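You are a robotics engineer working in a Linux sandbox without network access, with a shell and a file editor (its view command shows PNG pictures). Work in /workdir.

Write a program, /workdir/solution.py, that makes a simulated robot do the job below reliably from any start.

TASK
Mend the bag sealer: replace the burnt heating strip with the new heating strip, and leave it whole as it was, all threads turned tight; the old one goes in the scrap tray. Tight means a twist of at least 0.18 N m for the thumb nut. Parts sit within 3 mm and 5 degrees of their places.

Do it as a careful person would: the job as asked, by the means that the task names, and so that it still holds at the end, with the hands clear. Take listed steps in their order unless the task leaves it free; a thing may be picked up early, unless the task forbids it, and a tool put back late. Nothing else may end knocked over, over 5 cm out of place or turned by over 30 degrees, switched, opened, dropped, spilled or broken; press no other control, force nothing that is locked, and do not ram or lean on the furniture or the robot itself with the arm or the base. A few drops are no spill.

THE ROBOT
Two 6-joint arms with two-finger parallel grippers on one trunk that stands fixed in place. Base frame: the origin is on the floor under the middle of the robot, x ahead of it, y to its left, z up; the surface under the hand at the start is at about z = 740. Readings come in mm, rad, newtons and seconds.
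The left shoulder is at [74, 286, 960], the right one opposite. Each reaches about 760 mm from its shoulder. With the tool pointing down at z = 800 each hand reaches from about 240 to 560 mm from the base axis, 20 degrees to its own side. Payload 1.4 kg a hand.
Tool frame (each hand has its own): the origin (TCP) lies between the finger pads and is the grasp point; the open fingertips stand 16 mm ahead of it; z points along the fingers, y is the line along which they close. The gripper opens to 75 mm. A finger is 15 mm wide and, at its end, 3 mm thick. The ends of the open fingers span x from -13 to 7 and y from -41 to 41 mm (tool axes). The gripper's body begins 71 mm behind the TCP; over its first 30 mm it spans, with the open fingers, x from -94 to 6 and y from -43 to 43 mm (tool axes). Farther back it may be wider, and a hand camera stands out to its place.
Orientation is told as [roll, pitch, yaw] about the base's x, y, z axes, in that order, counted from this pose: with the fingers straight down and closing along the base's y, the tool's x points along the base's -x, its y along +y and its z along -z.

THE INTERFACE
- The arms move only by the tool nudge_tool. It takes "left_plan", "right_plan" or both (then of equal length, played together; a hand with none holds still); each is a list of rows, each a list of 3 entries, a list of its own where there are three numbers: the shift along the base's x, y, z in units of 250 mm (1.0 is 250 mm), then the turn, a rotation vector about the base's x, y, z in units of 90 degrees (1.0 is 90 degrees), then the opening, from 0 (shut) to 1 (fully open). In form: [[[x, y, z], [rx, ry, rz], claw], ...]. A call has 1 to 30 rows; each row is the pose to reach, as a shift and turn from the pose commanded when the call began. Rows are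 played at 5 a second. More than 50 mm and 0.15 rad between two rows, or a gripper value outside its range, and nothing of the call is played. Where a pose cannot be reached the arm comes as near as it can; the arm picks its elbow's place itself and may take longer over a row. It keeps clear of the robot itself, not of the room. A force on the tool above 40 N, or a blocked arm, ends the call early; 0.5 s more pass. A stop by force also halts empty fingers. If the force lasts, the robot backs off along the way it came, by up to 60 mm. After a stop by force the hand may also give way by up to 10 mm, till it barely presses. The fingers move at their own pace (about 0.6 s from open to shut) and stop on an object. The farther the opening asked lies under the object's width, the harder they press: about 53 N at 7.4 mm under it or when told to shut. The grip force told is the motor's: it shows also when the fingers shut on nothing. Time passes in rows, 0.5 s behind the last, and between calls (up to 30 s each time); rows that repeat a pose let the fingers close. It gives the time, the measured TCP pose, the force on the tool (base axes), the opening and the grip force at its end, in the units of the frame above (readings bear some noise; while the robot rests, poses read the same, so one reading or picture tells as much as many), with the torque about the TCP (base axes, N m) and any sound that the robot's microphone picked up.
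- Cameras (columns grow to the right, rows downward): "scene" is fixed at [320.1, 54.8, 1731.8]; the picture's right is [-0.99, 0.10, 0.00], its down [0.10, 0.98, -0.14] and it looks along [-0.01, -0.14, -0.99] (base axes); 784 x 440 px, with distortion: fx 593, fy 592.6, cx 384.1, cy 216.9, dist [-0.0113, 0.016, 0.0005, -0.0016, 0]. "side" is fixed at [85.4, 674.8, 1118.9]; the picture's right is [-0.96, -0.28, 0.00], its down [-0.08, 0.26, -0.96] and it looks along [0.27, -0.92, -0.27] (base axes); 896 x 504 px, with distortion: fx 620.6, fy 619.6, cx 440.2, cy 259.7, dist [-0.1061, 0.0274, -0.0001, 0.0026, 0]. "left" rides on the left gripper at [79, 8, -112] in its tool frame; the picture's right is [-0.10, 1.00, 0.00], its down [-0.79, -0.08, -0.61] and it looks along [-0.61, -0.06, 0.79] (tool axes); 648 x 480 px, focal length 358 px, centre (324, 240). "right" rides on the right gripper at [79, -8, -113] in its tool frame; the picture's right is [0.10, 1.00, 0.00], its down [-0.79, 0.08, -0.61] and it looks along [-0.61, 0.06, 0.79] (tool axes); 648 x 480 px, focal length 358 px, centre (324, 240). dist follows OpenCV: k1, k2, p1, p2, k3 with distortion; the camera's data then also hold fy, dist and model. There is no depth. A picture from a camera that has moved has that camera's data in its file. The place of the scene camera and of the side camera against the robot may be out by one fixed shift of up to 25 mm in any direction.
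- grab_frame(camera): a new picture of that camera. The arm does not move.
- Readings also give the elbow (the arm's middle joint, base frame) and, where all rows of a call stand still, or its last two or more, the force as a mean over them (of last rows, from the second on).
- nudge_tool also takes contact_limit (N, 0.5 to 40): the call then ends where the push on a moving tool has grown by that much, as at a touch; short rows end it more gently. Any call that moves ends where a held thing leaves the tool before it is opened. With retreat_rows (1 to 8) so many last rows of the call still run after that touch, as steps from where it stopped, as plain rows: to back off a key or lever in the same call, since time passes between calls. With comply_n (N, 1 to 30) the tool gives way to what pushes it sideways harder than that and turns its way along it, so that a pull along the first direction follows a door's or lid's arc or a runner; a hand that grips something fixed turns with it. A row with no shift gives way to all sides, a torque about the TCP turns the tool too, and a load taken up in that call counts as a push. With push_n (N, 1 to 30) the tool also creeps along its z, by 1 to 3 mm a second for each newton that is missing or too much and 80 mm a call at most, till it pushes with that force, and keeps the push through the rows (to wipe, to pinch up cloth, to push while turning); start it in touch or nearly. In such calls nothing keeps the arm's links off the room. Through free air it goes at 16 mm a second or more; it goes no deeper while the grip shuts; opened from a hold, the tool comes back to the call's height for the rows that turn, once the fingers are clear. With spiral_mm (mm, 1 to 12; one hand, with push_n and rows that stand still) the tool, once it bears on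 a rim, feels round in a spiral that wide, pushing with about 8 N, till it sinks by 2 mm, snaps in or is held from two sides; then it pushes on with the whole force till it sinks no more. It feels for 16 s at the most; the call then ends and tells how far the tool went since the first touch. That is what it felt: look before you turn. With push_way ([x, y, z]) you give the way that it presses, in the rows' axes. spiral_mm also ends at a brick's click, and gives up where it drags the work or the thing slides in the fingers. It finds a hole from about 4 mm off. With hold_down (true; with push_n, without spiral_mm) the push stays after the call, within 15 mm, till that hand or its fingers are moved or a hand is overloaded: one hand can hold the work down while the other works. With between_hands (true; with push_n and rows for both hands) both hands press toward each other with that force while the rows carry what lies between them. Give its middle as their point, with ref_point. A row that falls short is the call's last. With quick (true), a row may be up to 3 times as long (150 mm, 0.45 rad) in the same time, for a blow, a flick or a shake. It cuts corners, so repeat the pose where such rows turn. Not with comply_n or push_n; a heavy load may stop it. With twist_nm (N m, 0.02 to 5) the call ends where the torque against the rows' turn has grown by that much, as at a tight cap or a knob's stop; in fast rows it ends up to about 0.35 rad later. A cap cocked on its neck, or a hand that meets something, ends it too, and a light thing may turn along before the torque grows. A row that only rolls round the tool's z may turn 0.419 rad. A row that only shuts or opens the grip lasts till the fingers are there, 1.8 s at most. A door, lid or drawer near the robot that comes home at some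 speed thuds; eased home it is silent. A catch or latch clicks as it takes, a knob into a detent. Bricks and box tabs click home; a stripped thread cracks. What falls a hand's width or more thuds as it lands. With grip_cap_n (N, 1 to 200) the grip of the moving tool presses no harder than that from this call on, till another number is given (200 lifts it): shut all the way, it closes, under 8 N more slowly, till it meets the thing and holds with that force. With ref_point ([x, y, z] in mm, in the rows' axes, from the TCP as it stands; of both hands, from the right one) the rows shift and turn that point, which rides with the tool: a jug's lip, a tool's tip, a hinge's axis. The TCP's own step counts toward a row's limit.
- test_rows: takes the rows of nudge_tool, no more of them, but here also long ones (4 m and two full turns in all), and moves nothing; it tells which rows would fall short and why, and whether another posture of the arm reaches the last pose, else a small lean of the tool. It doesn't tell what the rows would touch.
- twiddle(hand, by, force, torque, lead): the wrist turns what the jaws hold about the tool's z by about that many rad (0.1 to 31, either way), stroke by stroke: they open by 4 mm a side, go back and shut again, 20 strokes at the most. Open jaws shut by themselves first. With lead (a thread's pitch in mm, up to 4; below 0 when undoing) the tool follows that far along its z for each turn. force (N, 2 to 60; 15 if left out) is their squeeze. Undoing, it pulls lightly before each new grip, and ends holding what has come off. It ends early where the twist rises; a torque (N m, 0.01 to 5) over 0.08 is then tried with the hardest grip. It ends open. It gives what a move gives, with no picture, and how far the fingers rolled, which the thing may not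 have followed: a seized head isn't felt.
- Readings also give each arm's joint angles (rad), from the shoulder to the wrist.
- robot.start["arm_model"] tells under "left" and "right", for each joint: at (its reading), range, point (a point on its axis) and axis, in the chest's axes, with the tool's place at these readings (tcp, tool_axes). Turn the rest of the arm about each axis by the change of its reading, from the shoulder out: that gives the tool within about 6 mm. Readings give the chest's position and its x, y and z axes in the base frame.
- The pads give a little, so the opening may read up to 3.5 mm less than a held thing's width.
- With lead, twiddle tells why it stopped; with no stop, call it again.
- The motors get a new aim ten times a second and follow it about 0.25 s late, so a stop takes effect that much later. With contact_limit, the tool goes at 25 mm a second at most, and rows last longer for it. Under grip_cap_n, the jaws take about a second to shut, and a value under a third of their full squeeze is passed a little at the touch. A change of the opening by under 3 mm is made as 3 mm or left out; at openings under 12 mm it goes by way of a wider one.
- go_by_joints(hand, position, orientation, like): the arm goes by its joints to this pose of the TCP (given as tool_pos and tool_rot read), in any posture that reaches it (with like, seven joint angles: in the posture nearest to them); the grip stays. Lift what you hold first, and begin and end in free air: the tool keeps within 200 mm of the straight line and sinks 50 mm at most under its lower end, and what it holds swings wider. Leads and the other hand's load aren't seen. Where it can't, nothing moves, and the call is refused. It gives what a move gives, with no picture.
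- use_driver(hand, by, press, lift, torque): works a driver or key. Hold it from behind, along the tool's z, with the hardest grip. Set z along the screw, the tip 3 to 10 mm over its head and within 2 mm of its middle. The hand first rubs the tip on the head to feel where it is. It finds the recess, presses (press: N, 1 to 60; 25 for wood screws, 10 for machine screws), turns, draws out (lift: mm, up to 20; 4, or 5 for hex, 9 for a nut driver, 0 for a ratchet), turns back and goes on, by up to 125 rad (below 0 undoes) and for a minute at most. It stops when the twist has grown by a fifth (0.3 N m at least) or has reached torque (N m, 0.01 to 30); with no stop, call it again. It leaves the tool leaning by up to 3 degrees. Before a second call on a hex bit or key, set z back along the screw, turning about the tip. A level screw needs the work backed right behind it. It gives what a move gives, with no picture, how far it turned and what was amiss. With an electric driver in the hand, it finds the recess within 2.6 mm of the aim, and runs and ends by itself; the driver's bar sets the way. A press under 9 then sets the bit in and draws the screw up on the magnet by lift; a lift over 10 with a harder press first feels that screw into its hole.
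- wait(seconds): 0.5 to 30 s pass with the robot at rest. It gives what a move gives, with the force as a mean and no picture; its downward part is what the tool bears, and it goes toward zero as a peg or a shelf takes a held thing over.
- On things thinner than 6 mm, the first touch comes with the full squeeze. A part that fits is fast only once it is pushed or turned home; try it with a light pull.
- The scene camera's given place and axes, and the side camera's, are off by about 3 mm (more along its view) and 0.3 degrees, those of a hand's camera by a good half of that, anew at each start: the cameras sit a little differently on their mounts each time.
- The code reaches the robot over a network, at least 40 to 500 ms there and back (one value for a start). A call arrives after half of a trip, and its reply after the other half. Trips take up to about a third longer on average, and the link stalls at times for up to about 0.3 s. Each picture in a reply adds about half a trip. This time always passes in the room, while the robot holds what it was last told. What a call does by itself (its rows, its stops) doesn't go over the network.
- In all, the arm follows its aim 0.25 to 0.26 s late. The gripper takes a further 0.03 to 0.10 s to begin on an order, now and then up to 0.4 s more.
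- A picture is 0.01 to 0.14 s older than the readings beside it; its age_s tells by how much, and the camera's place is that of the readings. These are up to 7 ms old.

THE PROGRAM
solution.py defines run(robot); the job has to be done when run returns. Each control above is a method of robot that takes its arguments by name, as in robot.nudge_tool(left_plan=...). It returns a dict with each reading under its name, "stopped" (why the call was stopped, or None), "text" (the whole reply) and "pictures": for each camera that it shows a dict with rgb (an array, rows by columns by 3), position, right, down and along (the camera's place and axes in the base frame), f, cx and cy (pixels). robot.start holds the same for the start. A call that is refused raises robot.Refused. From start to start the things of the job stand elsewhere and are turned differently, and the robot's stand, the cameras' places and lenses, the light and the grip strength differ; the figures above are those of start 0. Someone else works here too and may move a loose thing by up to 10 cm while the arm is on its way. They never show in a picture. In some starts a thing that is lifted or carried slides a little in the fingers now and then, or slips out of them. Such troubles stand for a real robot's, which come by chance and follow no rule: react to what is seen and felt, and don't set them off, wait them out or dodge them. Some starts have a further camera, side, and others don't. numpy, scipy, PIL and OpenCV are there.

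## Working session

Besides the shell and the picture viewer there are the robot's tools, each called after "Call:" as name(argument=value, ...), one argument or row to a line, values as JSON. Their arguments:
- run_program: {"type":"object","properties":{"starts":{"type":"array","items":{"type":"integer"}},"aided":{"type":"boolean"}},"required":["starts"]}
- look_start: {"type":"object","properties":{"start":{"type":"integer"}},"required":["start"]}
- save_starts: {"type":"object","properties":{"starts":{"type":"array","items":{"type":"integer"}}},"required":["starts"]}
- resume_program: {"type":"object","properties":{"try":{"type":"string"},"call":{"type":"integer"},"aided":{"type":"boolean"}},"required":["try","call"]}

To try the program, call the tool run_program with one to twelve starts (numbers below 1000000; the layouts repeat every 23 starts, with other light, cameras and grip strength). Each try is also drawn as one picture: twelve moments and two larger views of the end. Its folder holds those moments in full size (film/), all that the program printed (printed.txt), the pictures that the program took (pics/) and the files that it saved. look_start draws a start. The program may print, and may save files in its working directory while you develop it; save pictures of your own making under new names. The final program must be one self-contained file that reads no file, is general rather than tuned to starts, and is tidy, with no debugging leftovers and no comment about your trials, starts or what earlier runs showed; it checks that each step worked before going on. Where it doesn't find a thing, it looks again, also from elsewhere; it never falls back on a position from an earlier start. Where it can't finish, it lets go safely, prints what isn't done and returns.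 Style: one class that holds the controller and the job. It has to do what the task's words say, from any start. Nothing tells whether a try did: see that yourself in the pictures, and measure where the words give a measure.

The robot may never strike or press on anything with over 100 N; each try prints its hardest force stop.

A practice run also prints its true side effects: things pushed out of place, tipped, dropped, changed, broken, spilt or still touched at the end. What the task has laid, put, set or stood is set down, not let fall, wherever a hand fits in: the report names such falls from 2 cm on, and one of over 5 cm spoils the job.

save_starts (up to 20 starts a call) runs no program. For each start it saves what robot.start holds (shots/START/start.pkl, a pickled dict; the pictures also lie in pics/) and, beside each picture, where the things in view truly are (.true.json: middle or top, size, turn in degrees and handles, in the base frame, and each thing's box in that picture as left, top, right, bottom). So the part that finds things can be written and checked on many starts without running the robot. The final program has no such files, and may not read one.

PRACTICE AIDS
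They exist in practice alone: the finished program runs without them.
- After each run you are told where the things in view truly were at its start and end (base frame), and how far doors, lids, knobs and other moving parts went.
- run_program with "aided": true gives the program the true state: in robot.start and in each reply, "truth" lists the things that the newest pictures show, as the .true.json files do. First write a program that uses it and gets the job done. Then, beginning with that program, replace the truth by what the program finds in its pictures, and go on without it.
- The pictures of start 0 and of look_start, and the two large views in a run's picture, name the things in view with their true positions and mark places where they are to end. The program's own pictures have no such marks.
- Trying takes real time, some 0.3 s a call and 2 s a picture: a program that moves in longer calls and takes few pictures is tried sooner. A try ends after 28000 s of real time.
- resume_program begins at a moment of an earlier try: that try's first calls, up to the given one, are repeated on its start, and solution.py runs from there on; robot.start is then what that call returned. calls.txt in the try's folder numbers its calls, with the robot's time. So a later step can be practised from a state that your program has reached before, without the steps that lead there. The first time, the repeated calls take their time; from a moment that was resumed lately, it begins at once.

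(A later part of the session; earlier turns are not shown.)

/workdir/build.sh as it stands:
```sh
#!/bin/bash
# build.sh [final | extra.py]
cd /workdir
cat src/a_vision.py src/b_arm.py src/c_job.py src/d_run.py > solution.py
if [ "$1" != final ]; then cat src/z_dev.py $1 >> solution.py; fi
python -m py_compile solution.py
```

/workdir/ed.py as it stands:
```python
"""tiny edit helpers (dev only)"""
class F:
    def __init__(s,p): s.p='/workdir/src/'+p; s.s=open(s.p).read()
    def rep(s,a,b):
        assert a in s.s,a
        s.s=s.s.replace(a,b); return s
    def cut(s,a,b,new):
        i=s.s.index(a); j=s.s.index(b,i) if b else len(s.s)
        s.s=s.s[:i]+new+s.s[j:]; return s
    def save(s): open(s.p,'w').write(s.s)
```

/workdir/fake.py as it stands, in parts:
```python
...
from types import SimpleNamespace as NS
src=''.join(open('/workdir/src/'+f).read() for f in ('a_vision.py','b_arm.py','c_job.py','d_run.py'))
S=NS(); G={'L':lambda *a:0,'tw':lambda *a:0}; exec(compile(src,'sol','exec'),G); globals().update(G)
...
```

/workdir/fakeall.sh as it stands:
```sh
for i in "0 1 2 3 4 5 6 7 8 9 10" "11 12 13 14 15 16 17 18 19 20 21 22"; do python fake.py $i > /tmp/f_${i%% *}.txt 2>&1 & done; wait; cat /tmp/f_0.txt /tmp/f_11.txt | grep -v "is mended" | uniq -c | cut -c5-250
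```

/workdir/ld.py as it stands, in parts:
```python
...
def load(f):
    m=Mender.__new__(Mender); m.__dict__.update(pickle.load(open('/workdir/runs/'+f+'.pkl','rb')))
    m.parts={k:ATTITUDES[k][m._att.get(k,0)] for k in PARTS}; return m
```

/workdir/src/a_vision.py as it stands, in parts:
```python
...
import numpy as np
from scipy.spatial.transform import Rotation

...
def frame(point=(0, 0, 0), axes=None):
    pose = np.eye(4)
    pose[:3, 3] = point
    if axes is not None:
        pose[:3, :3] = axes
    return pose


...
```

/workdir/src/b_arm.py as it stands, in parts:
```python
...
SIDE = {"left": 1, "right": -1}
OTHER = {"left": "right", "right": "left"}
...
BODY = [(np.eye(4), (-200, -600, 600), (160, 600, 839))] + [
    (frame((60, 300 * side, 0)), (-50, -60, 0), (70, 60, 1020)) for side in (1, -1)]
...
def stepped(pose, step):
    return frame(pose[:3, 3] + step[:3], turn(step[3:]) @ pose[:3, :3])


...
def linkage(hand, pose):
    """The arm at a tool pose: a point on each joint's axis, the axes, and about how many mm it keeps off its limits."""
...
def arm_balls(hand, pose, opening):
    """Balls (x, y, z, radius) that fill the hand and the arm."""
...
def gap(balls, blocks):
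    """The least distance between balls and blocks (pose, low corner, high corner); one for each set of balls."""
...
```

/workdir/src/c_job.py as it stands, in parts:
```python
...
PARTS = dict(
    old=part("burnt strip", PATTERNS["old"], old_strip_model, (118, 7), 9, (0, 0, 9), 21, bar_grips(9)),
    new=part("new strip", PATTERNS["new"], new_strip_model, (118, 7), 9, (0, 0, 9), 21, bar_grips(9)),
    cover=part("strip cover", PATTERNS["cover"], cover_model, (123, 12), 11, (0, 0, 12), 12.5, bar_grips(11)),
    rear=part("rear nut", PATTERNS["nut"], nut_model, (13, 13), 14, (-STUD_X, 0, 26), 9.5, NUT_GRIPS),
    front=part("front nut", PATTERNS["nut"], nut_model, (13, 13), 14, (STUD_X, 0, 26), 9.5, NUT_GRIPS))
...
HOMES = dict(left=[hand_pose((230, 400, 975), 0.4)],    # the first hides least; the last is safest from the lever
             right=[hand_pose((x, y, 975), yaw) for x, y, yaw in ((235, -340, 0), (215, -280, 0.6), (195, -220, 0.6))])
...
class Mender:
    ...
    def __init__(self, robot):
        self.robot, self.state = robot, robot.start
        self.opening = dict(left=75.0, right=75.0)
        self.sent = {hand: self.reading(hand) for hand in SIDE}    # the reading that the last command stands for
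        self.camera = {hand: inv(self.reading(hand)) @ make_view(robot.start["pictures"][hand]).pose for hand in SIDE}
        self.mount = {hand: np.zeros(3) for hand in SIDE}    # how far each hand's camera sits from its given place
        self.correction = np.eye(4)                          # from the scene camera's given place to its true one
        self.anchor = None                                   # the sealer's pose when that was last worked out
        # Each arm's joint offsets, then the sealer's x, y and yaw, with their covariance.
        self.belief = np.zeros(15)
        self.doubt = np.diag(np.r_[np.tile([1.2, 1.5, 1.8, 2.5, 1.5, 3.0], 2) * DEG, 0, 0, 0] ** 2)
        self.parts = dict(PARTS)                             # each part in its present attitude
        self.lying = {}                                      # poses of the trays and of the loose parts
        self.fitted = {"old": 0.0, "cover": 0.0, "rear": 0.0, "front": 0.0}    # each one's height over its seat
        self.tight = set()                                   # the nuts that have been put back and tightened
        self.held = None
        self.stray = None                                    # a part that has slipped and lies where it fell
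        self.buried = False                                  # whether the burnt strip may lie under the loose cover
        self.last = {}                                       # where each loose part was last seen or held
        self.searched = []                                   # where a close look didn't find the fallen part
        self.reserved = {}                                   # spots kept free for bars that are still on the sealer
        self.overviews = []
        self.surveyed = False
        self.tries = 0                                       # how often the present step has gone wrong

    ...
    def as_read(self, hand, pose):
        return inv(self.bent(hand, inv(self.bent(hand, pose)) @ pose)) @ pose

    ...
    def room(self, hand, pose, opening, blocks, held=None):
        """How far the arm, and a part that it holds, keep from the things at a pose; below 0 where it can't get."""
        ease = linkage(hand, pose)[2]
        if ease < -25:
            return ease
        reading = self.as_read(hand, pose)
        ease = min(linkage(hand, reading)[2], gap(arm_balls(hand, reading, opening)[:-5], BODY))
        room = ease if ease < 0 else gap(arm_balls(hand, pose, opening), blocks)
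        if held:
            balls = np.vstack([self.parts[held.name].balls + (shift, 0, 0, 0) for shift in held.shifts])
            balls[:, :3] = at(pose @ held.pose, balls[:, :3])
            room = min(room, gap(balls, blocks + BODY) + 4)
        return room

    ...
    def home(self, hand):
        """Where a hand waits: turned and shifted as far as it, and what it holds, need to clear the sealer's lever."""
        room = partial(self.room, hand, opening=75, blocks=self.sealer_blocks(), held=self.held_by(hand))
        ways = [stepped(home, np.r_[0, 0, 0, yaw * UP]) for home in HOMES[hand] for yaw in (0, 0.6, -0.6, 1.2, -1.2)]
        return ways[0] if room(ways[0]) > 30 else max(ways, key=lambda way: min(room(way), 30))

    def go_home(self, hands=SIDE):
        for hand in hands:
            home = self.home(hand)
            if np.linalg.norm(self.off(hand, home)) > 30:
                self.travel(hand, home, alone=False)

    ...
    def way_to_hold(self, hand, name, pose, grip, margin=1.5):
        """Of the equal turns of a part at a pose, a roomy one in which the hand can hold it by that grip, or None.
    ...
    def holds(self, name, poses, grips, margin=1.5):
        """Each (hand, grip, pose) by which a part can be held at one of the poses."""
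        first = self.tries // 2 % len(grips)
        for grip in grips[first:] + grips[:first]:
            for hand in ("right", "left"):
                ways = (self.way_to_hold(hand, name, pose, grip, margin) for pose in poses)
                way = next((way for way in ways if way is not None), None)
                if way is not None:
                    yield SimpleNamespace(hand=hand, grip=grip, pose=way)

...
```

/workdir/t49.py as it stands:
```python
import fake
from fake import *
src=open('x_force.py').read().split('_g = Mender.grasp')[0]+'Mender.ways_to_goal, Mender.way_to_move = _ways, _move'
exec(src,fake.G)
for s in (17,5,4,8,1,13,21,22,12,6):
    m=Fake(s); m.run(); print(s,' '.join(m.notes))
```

Call:
run_program(
  starts=[17,5,4,8,1,13,21,22,12,6],
)

```text
start 17: the program ran to its end; ended at 768 s after 413 calls; force stops 0; side effects: none; picture: runs/070_start17/film.png
truly, at the start (base frame, mm): bag sealer middle [445.0, -23.0, 803.0], turned -84.0 degrees; new heating strip middle [267.0, -30.0, 748.0], turned 94.0 degrees; strip cover middle [445.0, 6.0, 823.0], turned -84.0 degrees; thumb nut middle [433.0, 113.0, 836.0], turned -84.0 degrees; thumb nut middle [457.0, -102.0, 836.0], turned -84.0 degrees; scrap tray top [461.0, 255.0, 744.0], turned 172.0 degrees; sealer arm middle [479.0, -295.0, 958.0], turned to 140.0 degrees (shut 0.0, open 140.0); spares tray middle [298.0, 2.0, 748.0], turned -90.0 degrees; scrap tray middle [461.0, 255.0, 748.0], turned 172.0 degrees
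truly, at the end (base frame, mm): bag sealer middle [444.0, -23.0, 803.0], turned -83.0 degrees; new heating strip middle [445.0, 5.0, 821.0], turned 97.0 degrees; strip cover middle [246.0, -321.0, 745.0], turned 96.0 degrees; thumb nut middle [418.0, 379.0, 747.0], turned -77.0 degrees; thumb nut middle [307.0, -190.0, 747.0], turned -80.0 degrees; burnt heating strip middle [469.0, 245.0, 748.0], turned -9.0 degrees; scrap tray top [460.0, 254.0, 744.0], turned 172.0 degrees; sealer arm middle [480.0, -295.0, 958.0], turned to 140.0 degrees (shut 0.0, open 140.0); scrap tray middle [460.0, 254.0, 748.0], turned 172.0 degrees; spares tray middle [298.0, 2.0, 748.0], turned -90.0 degrees
truly, parts that move: sealer arm turns from 0 (shut) to 140 (open) degrees: 140 at the start, 140 to 140 on the way, 140 at the end
MODE left
new r 0  | cover r 0  | old l 1  | new l 0  | Setback: the left arm was stopped on its way.
Setback: the left arm was stopped on its way.
Setback: the left arm was stopped on its way.
Setback: the left arm was stopped on its way.
Setback: the left arm was stopped on its way.
Setback: the left arm was stopped on its way.
Setback: the left arm was stopped on its way.
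Setback: the left arm was stopped on its way.
Not done: fit the strip cover; screw the front nut on; screw the rear nut on.
cpu 77

start 5: the program ran to its end; ended at 978 s after 412 calls; force stops 0; side effects: none; picture: runs/070_start5/film.png
truly, at the start (base frame, mm): bag sealer middle [445.0, -44.0, 803.0], turned -89.0 degrees; new heating strip middle [221.0, -89.0, 748.0], turned 93.0 degrees; strip cover middle [449.0, -16.0, 823.0], turned -89.0 degrees; thumb nut middle [447.0, 92.0, 836.0], turned -89.0 degrees; thumb nut middle [451.0, -124.0, 836.0], turned -89.0 degrees; burnt heating strip middle [449.0, -16.0, 821.0], turned -89.0 degrees; scrap tray top [391.0, 277.0, 744.0], turned 177.0 degrees; spares tray middle [245.0, -61.0, 748.0], turned -99.0 degrees; sealer arm middle [454.0, -318.0, 958.0], turned to 140.0 degrees (shut 0.0, open 140.0); scrap tray middle [391.0, 277.0, 748.0], turned 177.0 degrees; bag sealer leaflet middle [671.0, -83.0, 873.0], turned -106.0 degrees
truly, at the end (base frame, mm): bag sealer middle [445.0, -44.0, 803.0], turned -89.0 degrees; new heating strip middle [450.0, -16.0, 821.0], turned 91.0 degrees; strip cover middle [450.0, -16.0, 823.0], turned -89.0 degrees; thumb nut middle [447.0, 92.0, 836.0], turned -147.0 degrees; thumb nut middle [451.0, -124.0, 836.0], turned -128.0 degrees; burnt heating strip middle [401.0, 280.0, 748.0], turned -4.0 degrees; scrap tray top [391.0, 277.0, 744.0], turned 177.0 degrees; sealer arm middle [454.0, -318.0, 958.0], turned to 140.0 degrees (shut 0.0, open 140.0); scrap tray middle [391.0, 277.0, 748.0], turned 177.0 degrees; spares tray middle [245.0, -61.0, 748.0], turned -99.0 degrees
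truly, parts that move: sealer arm turns from 0 (shut) to 140 (open) degrees: 140 at the start, 140 to 140 on the way, 140 at the end
MODE left
new r 0  | cover r 0  | old l 0  | Setback: the burnt strip slipped out of the fingers.
old r 0  | old l 10  | new l 0  | cover l 20  | front l 15  | rear r 10  | The sealer is mended.
cpu 62

start 4: the program ran to its end; ended at 884 s after 381 calls; force stops 0; side effects: none; picture: runs/070_start4/film.png
truly, at the start (base frame, mm): bag sealer middle [442.0, -47.0, 803.0], turned -97.0 degrees; new heating strip middle [243.0, -80.0, 748.0], turned 88.0 degrees; strip cover middle [450.0, -20.0, 823.0], turned -97.0 degrees; thumb nut middle [463.0, 87.0, 836.0], turned -97.0 degrees; thumb nut middle [436.0, -127.0, 836.0], turned -97.0 degrees; scrap tray top [344.0, 268.0, 744.0], turned 178.0 degrees; sealer arm middle [410.0, -319.0, 958.0], turned to 140.0 degrees (shut 0.0, open 140.0); spares tray middle [248.0, -53.0, 748.0], turned -90.0 degrees; scrap tray middle [344.0, 268.0, 748.0], turned 178.0 degrees
truly, at the end (base frame, mm): bag sealer middle [442.0, -47.0, 803.0], turned -97.0 degrees; new heating strip middle [449.0, -20.0, 821.0], turned 83.0 degrees; strip cover middle [450.0, -21.0, 823.0], turned -97.0 degrees; thumb nut middle [463.0, 87.0, 836.0], turned -159.0 degrees; thumb nut middle [436.0, -127.0, 836.0], turned -167.0 degrees; burnt heating strip middle [355.0, 263.0, 748.0], turned -2.0 degrees; scrap tray top [344.0, 269.0, 744.0], turned 178.0 degrees; sealer arm middle [411.0, -319.0, 958.0], turned to 140.0 degrees (shut 0.0, open 140.0); scrap tray middle [344.0, 269.0, 748.0], turned 178.0 degrees; spares tray middle [248.0, -53.0, 748.0], turned -90.0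 degrees
truly, parts that move: sealer arm turns from 0 (shut) to 140 (open) degrees: 140 at the start, 140 to 140 on the way, 140 at the end
MODE left
cover r 0  | old l 0  | new l 0  | cover l 0  | front l 15  | rear r 0  | The sealer is mended.
cpu 42

start 8: the program ran to its end; ended at 957 s after 404 calls; force stops 0; side effects: none; picture: runs/070_start8/film.png
truly, at the start (base frame, mm): bag sealer middle [466.0, -62.0, 803.0], turned -75.0 degrees; new heating strip middle [288.0, -2.0, 748.0], turned -88.0 degrees; strip cover middle [462.0, -34.0, 823.0], turned -75.0 degrees; thumb nut middle [435.0, 70.0, 836.0], turned -75.0 degrees; thumb nut middle [490.0, -139.0, 836.0], turned -75.0 degrees; scrap tray top [383.0, 276.0, 744.0], turned -176.0 degrees; spares tray middle [284.0, -27.0, 748.0], turned -97.0 degrees; sealer arm middle [539.0, -327.0, 958.0], turned to 140.0 degrees (shut 0.0, open 140.0); scrap tray middle [383.0, 276.0, 748.0], turned -176.0 degrees
truly, at the end (base frame, mm): bag sealer middle [466.0, -62.0, 803.0], turned -75.0 degrees; new heating strip middle [463.0, -35.0, 821.0], turned -75.0 degrees; strip cover middle [464.0, -35.0, 823.0], turned 105.0 degrees; thumb nut middle [435.0, 70.0, 836.0], turned -92.0 degrees; thumb nut middle [490.0, -139.0, 836.0], turned -113.0 degrees; burnt heating strip middle [389.0, 273.0, 748.0], turned 5.0 degrees; scrap tray top [383.0, 276.0, 744.0], turned -176.0 degrees; scrap tray middle [383.0, 276.0, 748.0], turned -176.0 degrees; sealer arm middle [539.0, -327.0, 958.0], turned to 140.0 degrees (shut 0.0, open 140.0); spares tray middle [284.0, -27.0, 748.0], turned -97.0 degrees
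truly, parts that move: sealer arm turns from 0 (shut) to 140 (open) degrees: 140 at the start, 140 to 140 on the way, 140 at the end
MODE left
cover r 0  | old l 1  | new l 0  | cover l 20  | Setback: the front nut isn't where it was.
front l 15  | rear r 15  | The sealer is mended.
cpu 47

start 1: the program ran to its end; ended at 923 s after 424 calls; force stops 0; side effects: none; picture: runs/070_start1/film.png
truly, at the start (base frame, mm): bag sealer middle [468.0, -73.0, 803.0], turned -99.0 degrees; new heating strip middle [283.0, -43.0, 748.0], turned 107.0 degrees; strip cover middle [476.0, -46.0, 823.0], turned -99.0 degrees; thumb nut middle [493.0, 60.0, 836.0], turned -99.0 degrees; thumb nut middle [460.0, -153.0, 836.0], turned -99.0 degrees; scrap tray top [383.0, 282.0, 744.0], turned -174.0 degrees; sealer arm middle [431.0, -345.0, 958.0], turned to 140.0 degrees (shut 0.0, open 140.0); spares tray middle [295.0, -78.0, 748.0], turned -86.0 degrees; scrap tray middle [383.0, 282.0, 748.0], turned -174.0 degrees; bag sealer leaflet middle [723.0, -102.0, 873.0], turned -79.0 degrees
truly, at the end (base frame, mm): bag sealer middle [468.0, -74.0, 803.0], turned -99.0 degrees; new heating strip middle [476.0, -46.0, 821.0], turned 82.0 degrees; strip cover middle [477.0, -46.0, 823.0], turned -98.0 degrees; thumb nut middle [492.0, 60.0, 836.0], turned -162.0 degrees; thumb nut middle [460.0, -153.0, 836.0], turned -172.0 degrees; burnt heating strip middle [401.0, 303.0, 748.0], turned 6.0 degrees; scrap tray top [383.0, 282.0, 744.0], turned -174.0 degrees; sealer arm middle [431.0, -345.0, 958.0], turned to 140.0 degrees (shut 0.0, open 140.0); scrap tray middle [383.0, 282.0, 748.0], turned -174.0 degrees; spares tray middle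 [295.0, -78.0, 748.0], turned -86.0 degrees
truly, parts that move: sealer arm turns from 0 (shut) to 140 (open) degrees: 140 at the start, 140 to 140 on the way, 140 at the end
MODE lean
cover r 0  | old l 30  | new r 10  | cover r 10  | front l 15  | rear r 0  | The sealer is mended.
cpu 41

start 13: the program ran to its end; ended at 796 s after 344 calls; force stops 0; side effects: none; picture: runs/070_start13/film.png
truly, at the start (base frame, mm): bag sealer middle [473.0, -109.0, 803.0], turned -80.0 degrees; new heating strip middle [254.0, -210.0, 748.0], turned -85.0 degrees; strip cover middle [472.0, -81.0, 823.0], turned -80.0 degrees; thumb nut middle [454.0, 26.0, 836.0], turned -80.0 degrees; thumb nut middle [490.0, -187.0, 836.0], turned -80.0 degrees; scrap tray top [385.0, 193.0, 744.0], turned -175.0 degrees; spares tray middle [249.0, -211.0, 748.0], turned -85.0 degrees; scrap tray middle [385.0, 193.0, 748.0], turned -175.0 degrees; sealer arm middle [523.0, -379.0, 958.0], turned to 140.0 degrees (shut 0.0, open 140.0); bag sealer leaflet middle [676.0, -152.0, 873.0], turned -87.0 degrees
truly, at the end (base frame, mm): bag sealer middle [472.0, -109.0, 803.0], turned -80.0 degrees; new heating strip middle [472.0, -81.0, 821.0], turned -80.0 degrees; strip cover middle [472.0, -81.0, 823.0], turned -80.0 degrees; thumb nut middle [453.0, 26.0, 836.0], turned -155.0 degrees; thumb nut middle [490.0, -187.0, 836.0], turned -111.0 degrees; burnt heating strip middle [404.0, 216.0, 748.0], turned 4.0 degrees; scrap tray top [385.0, 192.0, 744.0], turned -175.0 degrees; spares tray middle [249.0, -211.0, 748.0], turned -85.0 degrees; sealer arm middle [523.0, -378.0, 958.0], turned to 140.0 degrees (shut 0.0, open 140.0); scrap tray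 middle [385.0, 192.0, 748.0], turned -175.0 degrees
truly, parts that move: sealer arm turns from 0 (shut) to 140 (open) degrees: 140 at the start, 140 to 140 on the way, 140 at the end
MODE lean
cover r 0  | old l 30  | new r 10  | cover r 10  | front l 15  | rear r 16  | The sealer is mended.
cpu 35

start 21: the program ran to its end; ended at 827 s after 390 calls; force stops 0; side effects: none; picture: runs/070_start21/film.png
truly, at the start (base frame, mm): bag sealer middle [487.0, -99.0, 803.0], turned -82.0 degrees; new heating strip middle [270.0, -209.0, 748.0], turned -94.0 degrees; strip cover middle [487.0, -71.0, 823.0], turned -82.0 degrees; thumb nut middle [472.0, 36.0, 836.0], turned -82.0 degrees; thumb nut middle [502.0, -177.0, 836.0], turned -82.0 degrees; scrap tray top [347.0, 146.0, 744.0], turned 180.0 degrees; spares tray middle [249.0, -181.0, 748.0], turned -80.0 degrees; scrap tray middle [347.0, 146.0, 748.0], turned 180.0 degrees; sealer arm middle [529.0, -370.0, 958.0], turned to 140.0 degrees (shut 0.0, open 140.0); bag sealer leaflet middle [672.0, -124.0, 873.0], turned -89.0 degrees
truly, at the end (base frame, mm): bag sealer middle [487.0, -99.0, 803.0], turned -82.0 degrees; new heating strip middle [487.0, -69.0, 821.0], turned -82.0 degrees; strip cover middle [488.0, -69.0, 823.0], turned -82.0 degrees; thumb nut middle [472.0, 37.0, 836.0], turned -153.0 degrees; thumb nut middle [502.0, -177.0, 836.0], turned -137.0 degrees; burnt heating strip middle [358.0, 147.0, 748.0], turned 180.0 degrees; scrap tray top [347.0, 146.0, 744.0], turned 180.0 degrees; sealer arm middle [530.0, -369.0, 958.0], turned to 140.0 degrees (shut 0.0, open 140.0); spares tray middle [249.0, -181.0, 748.0], turned -80.0 degrees; scrap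 tray middle [347.0, 146.0, 748.0], turned 180.0 degrees
truly, parts that move: sealer arm turns from 0 (shut) to 140 (open) degrees: 140 at the start, 140 to 140 on the way, 140 at the end
MODE lean
cover r 0  | old r 0  | new r 10  | cover r 10  | front l 16  | rear r 10  | The sealer is mended.
cpu 37

start 22: the program ran to its end; ended at 882 s after 410 calls; force stops 0; side effects: none; picture: runs/070_start22/film.png
truly, at the start (base frame, mm): bag sealer middle [478.0, -62.0, 803.0], turned -90.0 degrees; new heating strip middle [248.0, -108.0, 748.0], turned -100.0 degrees; strip cover middle [482.0, -34.0, 823.0], turned -90.0 degrees; thumb nut middle [483.0, 74.0, 836.0], turned -90.0 degrees; thumb nut middle [482.0, -142.0, 836.0], turned -90.0 degrees; burnt heating strip middle [482.0, -34.0, 821.0], turned -90.0 degrees; scrap tray top [338.0, 276.0, 744.0], turned -171.0 degrees; sealer arm middle [481.0, -336.0, 958.0], turned to 140.0 degrees (shut 0.0, open 140.0); scrap tray middle [338.0, 276.0, 748.0], turned -171.0 degrees; spares tray middle [243.0, -107.0, 748.0], turned -100.0 degrees; bag sealer leaflet middle [674.0, 7.0, 873.0], turned -93.0 degrees
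truly, at the end (base frame, mm): bag sealer middle [478.0, -62.0, 803.0], turned -90.0 degrees; new heating strip middle [482.0, -34.0, 821.0], turned -90.0 degrees; strip cover middle [483.0, -33.0, 823.0], turned -90.0 degrees; thumb nut middle [483.0, 74.0, 836.0], turned -150.0 degrees; thumb nut middle [482.0, -142.0, 836.0], turned -123.0 degrees; burnt heating strip middle [342.0, 276.0, 748.0], turned 9.0 degrees; scrap tray top [338.0, 276.0, 744.0], turned -171.0 degrees; sealer arm middle [481.0, -337.0, 958.0], turned to 140.0 degrees (shut 0.0, open 140.0); scrap tray middle [338.0, 276.0, 748.0], turned -171.0 degrees; spares tray middle [243.0, -107.0, 748.0], turned -100.0 degrees
truly, parts that move: sealer arm turns from 0 (shut) to 140 (open) degrees: 140 at the start, 140 to 140 on the way, 140 at the end
MODE lean
cover r 0  | old r 0  | old l 0  | new r 10  | cover r 10  | front l 15  | rear r 10  | The sealer is mended.
cpu 38

start 12: the program ran to its end; ended at 858 s after 361 calls; force stops 0; side effects: none; picture: runs/070_start12/film.png
truly, at the start (base frame, mm): bag sealer middle [423.0, -94.0, 803.0], turned -104.0 degrees; new heating strip middle [257.0, -114.0, 748.0], turned -92.0 degrees; strip cover middle [434.0, -68.0, 823.0], turned -104.0 degrees; thumb nut middle [460.0, 37.0, 836.0], turned -104.0 degrees; thumb nut middle [408.0, -173.0, 836.0], turned -104.0 degrees; scrap tray top [339.0, 177.0, 744.0], turned 179.0 degrees; sealer arm middle [362.0, -362.0, 958.0], turned to 140.0 degrees (shut 0.0, open 140.0); spares tray middle [246.0, -123.0, 748.0], turned -83.0 degrees; scrap tray middle [339.0, 177.0, 748.0], turned 179.0 degrees; bag sealer leaflet middle [678.0, -103.0, 873.0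], turned -77.0 degrees
truly, at the end (base frame, mm): bag sealer middle [423.0, -94.0, 803.0], turned -104.0 degrees; new heating strip middle [435.0, -67.0, 821.0], turned -104.0 degrees; strip cover middle [435.0, -69.0, 823.0], turned -104.0 degrees; thumb nut middle [459.0, 37.0, 836.0], turned -166.0 degrees; thumb nut middle [408.0, -173.0, 836.0], turned -106.0 degrees; burnt heating strip middle [323.0, 153.0, 748.0], turned 179.0 degrees; scrap tray top [339.0, 177.0, 744.0], turned 179.0 degrees; sealer arm middle [362.0, -362.0, 958.0], turned to 140.0 degrees (shut 0.0, open 140.0); spares tray middle [246.0, -123.0, 748.0], turned -83.0 degrees; scrap tray middle [339.0, 177.0, 748.0], turned 179.0 degrees
truly, parts that move: sealer arm turns from 0 (shut) to 140 (open) degrees: 140 at the start, 140 to 140 on the way, 140 at the end
MODE tilt
cover l 10 T | old r 0  | new r 0  | cover l 0  | cover l 10  | front l 15  | rear r 0  | The sealer is mended.
cpu 42

start 6: the program ran to its end; ended at 995 s after 389 calls; force stops 0; side effects: none; picture: runs/070_start6/film.png
truly, at the start (base frame, mm): bag sealer middle [460.0, -120.0, 803.0], turned -104.0 degrees; new heating strip middle [254.0, -145.0, 748.0], turned 95.0 degrees; strip cover middle [471.0, -94.0, 823.0], turned -104.0 degrees; thumb nut middle [497.0, 11.0, 836.0], turned -104.0 degrees; thumb nut middle [445.0, -199.0, 836.0], turned -104.0 degrees; burnt heating strip middle [471.0, -94.0, 821.0], turned -104.0 degrees; scrap tray top [438.0, 143.0, 744.0], turned -180.0 degrees; sealer arm middle [397.0, -387.0, 958.0], turned to 140.0 degrees (shut 0.0, open 140.0); spares tray middle [281.0, -122.0, 748.0], turned -84.0 degrees; scrap tray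 middle [438.0, 143.0, 748.0], turned -180.0 degrees; bag sealer leaflet middle [722.0, -174.0, 873.0], turned -100.0 degrees
truly, at the end (base frame, mm): bag sealer middle [460.0, -120.0, 803.0], turned -104.0 degrees; new heating strip middle [472.0, -93.0, 821.0], turned 76.0 degrees; strip cover middle [471.0, -94.0, 823.0], turned -104.0 degrees; thumb nut middle [497.0, 11.0, 836.0], turned -102.0 degrees; thumb nut middle [445.0, -199.0, 836.0], turned 178.0 degrees; burnt heating strip middle [442.0, 141.0, 748.0], turned 2.0 degrees; scrap tray top [438.0, 143.0, 744.0], turned -180.0 degrees; sealer arm middle [398.0, -387.0, 958.0], turned to 140.0 degrees (shut 0.0, open 140.0); spares tray middle [281.0, -122.0, 748.0], turned -84.0 degrees; scrap tray middle [438.0, 143.0, 748.0], turned -180.0 degrees
truly, parts that move: sealer arm turns from 0 (shut) to 140 (open) degrees: 140 at the start, 140 to 140 on the way, 140 at the end
MODE tilt
cover l 20 T | old r 0  | old l 0  | new r 0  | cover l 0  | cover r 1  | front l 25  | rear r 0  | The sealer is mended.
cpu 45
```

```bash
cd /workdir/runs/070_start17 && ls | head; grep -n -i "stop\|short\|Setback" log.txt | tail -22 | cut -c1-330; tail -5 calls.txt | cut -c1-400
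```

```text
calls.txt
ck146.pkl
ck152.pkl
ck161.pkl
ck170.pkl
ck181.pkl
ck188.pkl
ck210.pkl
ck219.pkl
ck22.pkl
304: 468.5 #212   nudge l n22 d[   2.  -637.  -152.4] r[ -18.5  -29.1 -103.1]  -> [235.4, -240.1, 881.2] F[-0.1, -1.0, 0.6] M[0.04, 0.01, 0.0] w43.9 0N ['left hand out of reach, approached as far as the arm can: row 21 (row 21: the arm would meet the other arm; short by 7.0 mm and 0.0 rad)']
305: 468.5 #212 !! SETBACK approach the left arm was stopped on its way
328: 486.0 #220   nudge l n22 d[   3.9 -635.8 -147.5] r[ -17.9  -29.7 -103.1]  -> [236.3, -238.9, 880.8] F[0.4, -0.1, 0.9] M[0.0, 0.0, 0.01] w43.9 0N ['left hand out of reach, approached as far as the arm can: row 21 (row 21: the arm would meet the other arm; short by 10.0 mm and 0.0 rad)']
329: 486.0 #220 !! SETBACK approach the left arm was stopped on its way
365: 531.7 #252   nudge l n22 d[   3.8 -635.5 -148. ] r[ -17.8  -29.7 -103.1]  -> [235.8, -235.6, 873.0] F[1.1, -2.2, 0.8] M[0.02, 0.01, 0.01] w43.9 0N ['left hand out of reach, approached as far as the arm can: row 22 (row 22: the arm would meet the other arm; short by 29.0 mm and 0.0 rad)']
366: 531.7 #252 !! SETBACK approach the left arm was stopped on its way
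402: 577.1 #284   nudge l n22 d[   7.6 -632.3 -152.4] r[ -18.   -29.7 -103. ]  -> [236.4, -238.5, 889.1] F[0.9, -2.7, 0.2] M[0.02, -0.01, -0.02] w43.9 0N ['left hand out of reach, approached as far as the arm can: row 21 (row 21: the arm would meet the other arm; short by 12.0 mm and 0.0 rad)']
403: 577.1 #284 !! SETBACK approach the left arm was stopped on its way
439: 624.5 #316   nudge l n22 d[   2.4 -636.7 -150.1] r[ -18.2  -30.1 -103.8]  -> [235.9, -238.3, 884.4] F[-0.6, 2.2, -0.5] M[0.03, -0.02, 0.01] w43.9 0N ['left hand out of reach, approached as far as the arm can: row 21 (row 21: the arm would meet the other arm; short by 13.0 mm and 0.0 rad)']
440: 624.5 #316 !! SETBACK approach the left arm was stopped on its way
476: 669.3 #348   nudge l n22 d[   1.6 -637.3 -147.3] r[ -17.9  -29.7 -103.3]  -> [237.1, -235.9, 885.9] F[-2.2, 3.0, -0.2] M[0.01, 0.03, 0.03] w43.9 0N ['left hand out of reach, approached as far as the arm can: row 21 (row 21: the arm would meet the other arm; short by 15.0 mm and 0.0 rad)']
477: 669.3 #348 !! SETBACK approach the left arm was stopped on its way
513: 714.8 #380   nudge l n22 d[   0.9 -636.2 -148.3] r[ -18.3  -29.7 -104. ]  -> [234.7, -242.4, 891.6] F[0.1, -1.5, 0.8] M[0.04, 0.01, 0.01] w43.9 0N ['left hand out of reach, approached as far as the arm can: row 21 (row 21: the arm would meet the other arm; short by 19.0 mm and 0.0 rad)']
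514: 714.8 #380 !! SETBACK approach the left arm was stopped on its way
548: 760.2 #410   nudge l n22 d[   0.9 -634.3 -146.6] r[ -18.4  -29.8 -103.7]  -> [236.4, -238.4, 884.9] F[0.6, 0.3, 0.4] M[0.03, 0.0, 0.04] w43.9 0N ['left hand out of reach, approached as far as the arm can: row 21 (row 21: the arm would meet the other arm; short by 9.0 mm and 0.0 rad)']
549: 760.2 #410 !! SETBACK approach the left arm was stopped on its way
409 755.2 s nudge_tool
410 760.2 s nudge_tool
411 761.5 s nudge_tool
412 762.9 s nudge_tool
413 767.5 s nudge_tool
```

View /workdir/runs/070_start17/film.png

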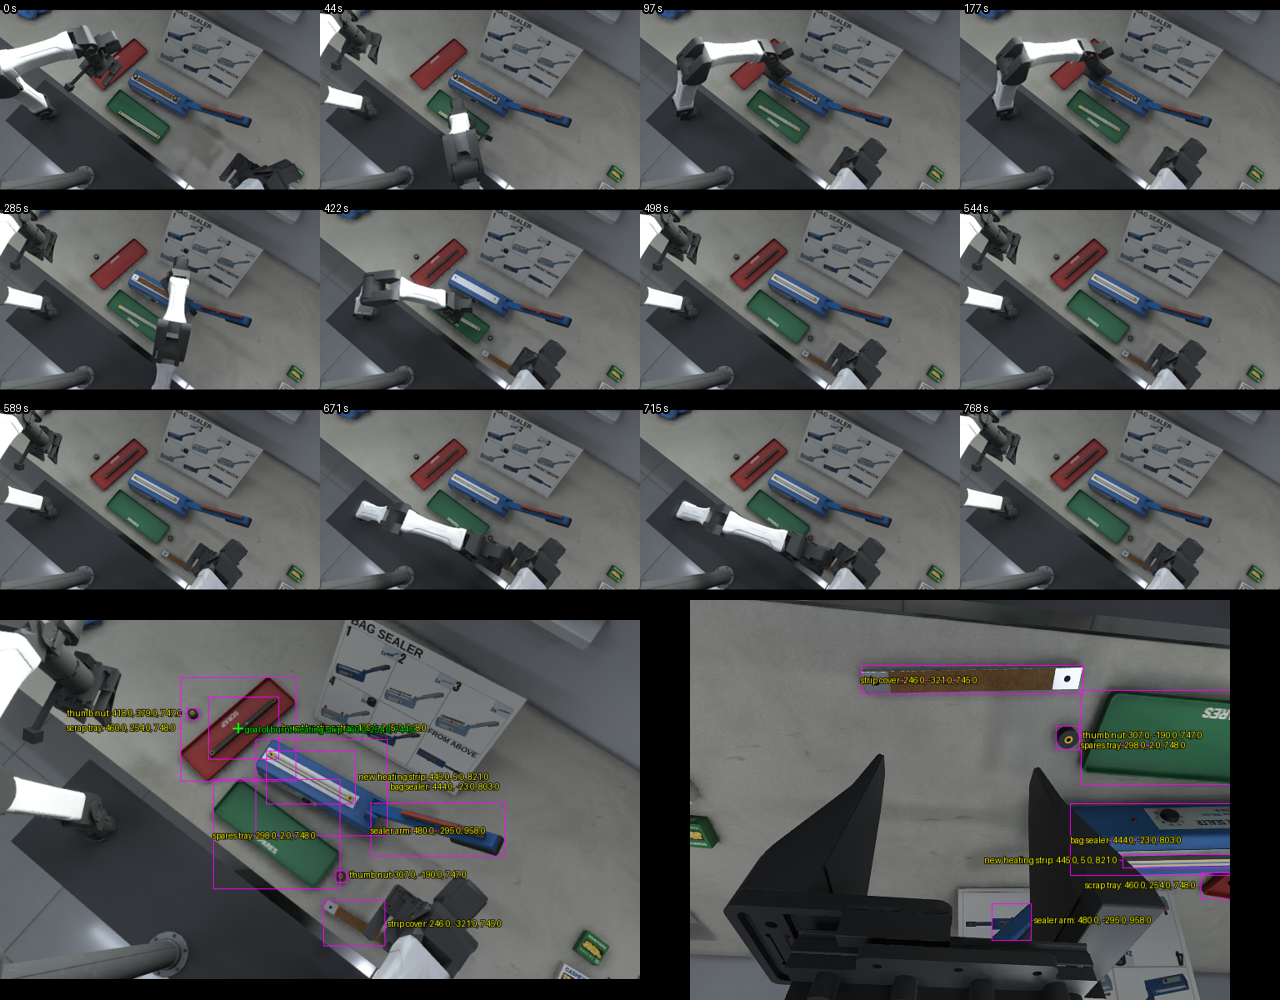

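```bash
cd /workdir && sed -n 296,305p runs/070_start17/log.txt | cut -c1-200; cat > t50.py <<'EOF'
import fake,pickle,glob
from fake import *
fs=sorted(glob.glob('runs/070_start17/ck*.pkl'),key=lambda f:int(f.split('ck')[-1][:-4])); print([f[19:] for f in fs])
def apart(a,b): return (np.linalg.norm(a[:,None,:3]-b[None,:,:3],axis=2)-a[:,None,3]-b[None,:,3]).min()
d=pickle.load(open('runs/070_start17/ck210.pkl','rb'))
L0,R0=d['sent']['left'],d['sent']['right']; print(L0[:3,3],R0[:3,3])
for step,rot,n,row,short in (((2,-637,-152.4),(-18.5,-29.1,-103.1),22,21,7),):
    end=stepped(L0,np.r_[step,np.radians(rot)]); print(end[:3,3])
    for p in ([235.4,-240.1,881.2],[235.8,-235.6,873],[234.7,-242.4,891.6],[235,-210,891]):
        e=frame(p,end[:3,:3]); print(p,apart(arm_balls('left',e,44),arm_balls('right',R0,75)),apart(arm_balls('left',e,44),arm_balls('right',R0,30)))
    print(apart(arm_balls('left',end,44),arm_balls('right',R0,75)))
EOF
python3 t50.py; grep -l "meet the other arm" runs/0[4-6]*/log.txt | head
```

```text
 457.3 #210   locate 46 new_strip_model span 2 share 0.84 vis 1.0 chg [ 0.07  0.41 -0.86 -0.1   0.36  0.19] sd [0.36 0.18 0.26 0.42 0.3  0.18]
 457.3 #210   locate 47 new_strip_model span 2 share 0.63 vis 1.0 chg [-1.    0.74 -1.49 -0.48  3.02 -1.44] sd [0.57 0.24 0.31 0.44 0.36 0.2 ]
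 457.3 #210    seated [ 0.1   0.42 -0.86] [ 0.09  1.12 -2.21]
 457.3 #210 CHECKPOINT install 210
 457.3 #210 > install cover
 457.3 #210 > fetch cover
 457.3 #210 > approach cover
 463.6 #211   nudge r n22 d[-230.9 -233.1   86. ] r[ -3.   14.6 -26.9]  -> [227.9, -341.9, 987.6] F[-0.3, 0.1, -0.1] M[0.02, 0.03, -0.01] w74.6 0N 
 468.5 #212   nudge l n22 d[   2.  -637.  -152.4] r[ -18.5  -29.1 -103.1]  -> [235.4, -240.1, 881.2] F[-0.1, -1.0, 0.6] M[0.04, 0.01, 0.0] w43.9 0N ['left hand out of reach, approached as far as the a
 468.5 #212 !! SETBACK approach the left arm was stopped on its way
['22.pkl', '29.pkl', '38.pkl', '87.pkl', '146.pkl', '152.pkl', '161.pkl', '170.pkl', '181.pkl', '188.pkl', '210.pkl', '219.pkl', '249.pkl', '281.pkl', '313.pkl', '345.pkl', '377.pkl', '407.pkl']
[232.4 394.3 994.2] [ 458.2 -108.6  905.7]
[ 234.4 -242.7  841.8]
[235.4, -240.1, 881.2] -18.4083039880812 -18.4083039880812
[235.8, -235.6, 873] -12.575857112406936 -12.575857112406936
[234.7, -242.4, 891.6] -23.987012211353417 -23.987012211353417
[235, -210, 891] -12.212445126421756 -12.212445126421756
11.312080433250955
```

```bash
cd /workdir && sed -i "s/; print(L0\[:3,3\],R0\[:3,3\])/; R0=frame((227.9,-341.9,987.6),HOMES['right'][0][:3,:3])/" t50.py && python3 t50.py | tail -6
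```

```text
[ 234.4 -242.7  841.8]
[235.4, -240.1, 881.2] 4.843387945916213 18.48917578910047
[235.8, -235.6, 873] 5.3860583707798995 23.279401092454307
[234.7, -242.4, 891.6] 1.0498080478785532 15.850679351434977
[235, -210, 891] 24.183845620453084 42.15987514356982
-4.910319516042307
```

```bash
cd /workdir && sed -n 1,15p src/a_vision.py && cat > /tmp/e5.py <<'EOF'
import sys; sys.path.insert(0,'/workdir')
from ed import F
f=F('c_job.py')
f.rep('''        reading = self.as_read(hand, pose)
        ease = min(linkage(hand, reading)[2], gap(arm_balls(hand, reading, opening)[:-5], BODY))
''','''        reading = self.as_read(hand, pose)
        own, other = arm_balls(hand, reading, opening), self.waiting[OTHER[hand]]
        apart = (cdist(own[:, :3], other[:, :3]) - own[:, 3:] - other[:, 3]).min()
        ease = min(linkage(hand, reading)[2], gap(own[:-5], BODY), apart - 15)
''')
f.rep('''            home = self.home(hand)
''','''            home = self.home(hand)
            self.waiting[hand] = arm_balls(hand, home, 75)
''')
f.rep('''        self.parts = dict(PARTS)  ''','''        self.waiting = {hand: arm_balls(hand, HOMES[hand][0], 75) for hand in SIDE}    # each arm when it is at home
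        self.parts = dict(PARTS)  ''')
f.save()
f=F('a_vision.py')
f.rep('from scipy.spatial.transform import','from scipy.spatial.distance import cdist\nfrom scipy.spatial.transform import')
f.save()
EOF
python3 /tmp/e5.py; awk 'length>120' src/[a-d]*.py; export OMP_NUM_THREADS=1 OPENBLAS_NUM_THREADS=1; (for s in 2001 2078 2124 2132; do python3 mc3.py $s 1; done & for s in 3061 3073; do python3 mc3.py $s 1; done; wait) | cut -d' ' -f1,2,7- | cut -c1-400; python3 t49.py 2>&1 | grep -v "mended\|MODE" | cut -c1-250 | head -3
```

```text
"""Replace the heating strip of an impulse bag sealer with two soft arms.

Poses are 4 x 4 matrices in the base frame, in mm. A part's own frame lies in the
middle of its top face, x along the part; the sealer's lies on its rail, x away from
the hinge.
"""
from contextlib import suppress
from functools import partial
from itertools import chain, islice, product, takewhile, tee
from types import SimpleNamespace

import cv2
import numpy as np
from scipy.spatial.transform import Rotation

2001 OK bag(679,-217,-92) new:l20 ->(225,-215) ->(360,85) ->(300,-425) cover:r0 ->(405,10) old:r0 ->(360,-170) old:l10 ->(465,173) new:r0 cover:r0 front:r15 rear:r15 t755 cpu14 leaf114 apart28 home(-340,0) 
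3061 OK ->(420,70) ->(300,-380) cover:r0 ->(405,10) old:r0 ->(225,-245) old:l10 ->(433,154) new:r0 cover:r0 front:r15 rear:r15 t726 cpu14 leaf999 apart29 home(-340,0) 
2078 OK bag(711,-52,-78) new:l0 ->(240,-200) ->(300,-5) ->(360,-260) cover:r0 ->(420,-215) old:r0 ->(355,151) new:r0 cover:r0 front:l15 rear:r15 t712 cpu12 leaf115 apart24 home(-340,0) 
2124 OK new:l10 ->(225,-230) ->(330,25) ->(360,-500) cover:r0 ->(345,-305) old:r10 ->(424,137) new:r0 cover:r0 front:r15 rear:r15 t724 cpu16 leaf999 apart22 home(-340,0) 
2132 OK bag(724,-125,-105) ->(420,85) ->(300,-245) cover:r0 ->(345,-335) old:r0 ->(240,-245) old:l10 ->(362,221) new:r0 cover:r0 front:r15 rear:r15 t718 cpu18 leaf110 apart29 home(-340,0) 
3073 OK bag(671,-116,-97) new:l30 ->(240,-215) ->(315,10) ->(345,70) cover:r0 ->(270,85) old:r0 ->(375,10) old:l0 ->(411,270) new:r0 cover:r0 front:l20 rear:r0 t728 cpu58 leaf108 apart38 home(-279,34) 
17 new:r0 ->(300,-5) ->(420,370) ->(345,-200) cover:r0 ->(270,-320) old:l0 ->(461,255) new:l0 cover:l30 front:l15 rear:r10
5 new:r0 ->(240,-65) ->(300,175) ->(300,-320) cover:r0 ->(345,-140) old:l0 ->(391,277) new:l0 cover:l0 front:l15 rear:r10
4 ->(300,160) ->(300,-260) cover:r0 ->(345,-20) old:l0 ->(344,268) new:l0 cover:l0 front:l15 rear:r0
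```

```bash
cd /workdir && cat > /tmp/e6.py <<'EOF'
import sys; sys.path.insert(0,'/workdir')
from ed import F
f=F('c_job.py')
f.rep('''        """Each (hand, grip, pose) by which a part can be held at one of the poses."""
''','''        """Each (hand, grip, pose) by which a part can be held at one of the poses; after setbacks, in another order."""
''')
f.rep('''            for hand in ("right", "left"):
                ways = (self.way_to_hold(''','''            for hand in ("right", "left") if self.tries < 4 else ("left", "right"):
                ways = (self.way_to_hold(''')
f.save()
EOF
python3 /tmp/e6.py; awk 'length>120' src/[a-d]*.py; bash fakeall.sh 2>&1 | cut -c1-200; ./build.sh x_force.py
```

```text
  1 0 ok ->(315,10) ->(300,-50) cover:r0 ->(375,-95) old:r0 ->(326,146) new:r0 cover:r0 front:l25 rear:r10 t722 cpu10 leaf100 apart130
  1 1 ok ->(330,145) ->(300,-290) cover:r0 ->(390,85) old:l20 ->(383,282) new:r0 cover:r0 front:l15 rear:r0 t711 cpu9 leaf102 apart242
  1 2 ok ->(420,145) ->(300,-290) cover:r0 ->(345,-50) old:l10 ->(366,228) new:r0 cover:r0 front:l15 rear:r10 t714 cpu9 leaf103 apart242
  1 3 ok ->(360,100) ->(285,-260) cover:r0 ->(300,-410) old:r0 ->(375,-80) old:l0 ->(377,194) new:r0 cover:r0 front:l20 rear:r10 t751 cpu12 leaf102 apart174
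  1 4 ok ->(300,160) ->(300,-260) cover:r0 ->(345,-20) old:l0 ->(344,268) new:r0 cover:r0 front:l15 rear:r0 t708 cpu10 leaf999 apart263
  1 5 ok ->(300,175) ->(300,-275) cover:r0 ->(345,-35) old:l0 ->(391,277) new:r0 cover:r0 front:l15 rear:r10 t714 cpu9 leaf97 apart261
  1 6 ok ->(375,40) ->(375,-50) cover:r0 ->(240,190) old:r0 ->(300,-125) old:l0 ->(438,143) new:r0 cover:r0 front:l25 rear:r0 t741 cpu12 leaf138 apart93
  1 7 ok ->(345,25) ->(330,-50) cover:r0 ->(375,-95) old:r0 ->(364,136) new:r0 cover:r0 front:r15 rear:r0 t681 cpu8 leaf88 apart165
  1 8 ok ->(390,175) ->(330,-245) cover:r0 ->(405,-230) old:l10 ->(383,276) new:r0 cover:r0 front:l15 rear:r15 t715 cpu14 leaf999 apart256
  1 9 ok new:r24 ->(270,-155) ->(405,250) ->(255,-380) cover:r0 ->(375,55) old:r0 ->(326,144) new:r0 cover:r0 front:l15 rear:r10 t745 cpu11 leaf105 apart133
  1 10 ok ->(315,-35) ->(300,-365) cover:r0 ->(405,55) old:r0 ->(390,-260) old:r30 ->(396,159) new:r0 cover:r0 front:r15 rear:r15 t718 cpu13 leaf999 apart93
  1 11 ok ->(300,85) ->(345,-320) cover:r0 ->(330,-125) old:l10 ->(361,200) new:r0 cover:r0 front:l15 rear:r15 t691 cpu10 leaf107 apart198
  1 12 ok ->(315,70) ->(330,-5) cover:r0 ->(525,-110) old:r0 ->(319,157) new:r0 cover:r0 front:l15 rear:r0 t688 cpu14 leaf46 apart119
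  1 13 ok ->(300,85) ->(360,-290) cover:r0 ->(360,-95) old:l20 ->(385,193) new:r0 cover:r0 front:l15 rear:r15 t702 cpu9 leaf94 apart235
  1 14 ok ->(375,145) ->(315,-275) cover:r0 ->(225,-215) old:r0 ->(450,25) old:l0 ->(406,271) new:r0 cover:r0 front:l35 rear:r0 t761 cpu11 leaf999 apart153
  1 15 ok ->(330,-5) ->(240,-380) cover:r0 ->(420,70) old:r0 ->(348,146) new:r0 cover:r0 front:r15 rear:r10 t712 cpu10 leaf134 apart150
  1 16 ok ->(345,250) ->(345,-335) cover:r0 ->(345,-140) old:r0 ->(338,145) new:r0 cover:r0 front:l15 rear:r15 t683 cpu9 leaf100 apart141
  1 17 ok ->(420,370) ->(315,-200) cover:r0 ->(285,-290) old:l0 ->(461,255) new:r0 cover:r0 front:l15 rear:r10 t737 cpu16 leaf999 apart278
  1 18 ok ->(375,40) ->(300,-350) cover:r0 ->(345,-185) old:r0 ->(336,150) new:r0 cover:r0 front:r15 rear:r15 t693 cpu10 leaf999 apart134
  1 19 ok ->(345,10) ->(315,-380) cover:r0 ->(360,-200) old:r0 ->(361,126) new:r0 cover:r0 front:r15 rear:r10 t710 cpu9 leaf99 apart166
  1 20 ok ->(390,85) ->(300,-440) cover:r0 ->(240,-200) old:r0 ->(405,10) old:l0 ->(433,180) new:r0 cover:r0 front:r30 rear:r15 t738 cpu11 leaf999 apart213
  1 21 ok ->(420,250) ->(375,-275) cover:r0 ->(375,-80) old:r0 ->(347,146) new:r0 cover:r0 front:l15 rear:r10 t704 cpu9 leaf71 apart141
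  1 22 ok ->(315,85) ->(315,-380) cover:r0 ->(330,-200) old:r0 ->(390,85) old:l0 ->(338,276) new:r0 cover:r0 front:l15 rear:r10 t754 cpu12 leaf82 apart194
```

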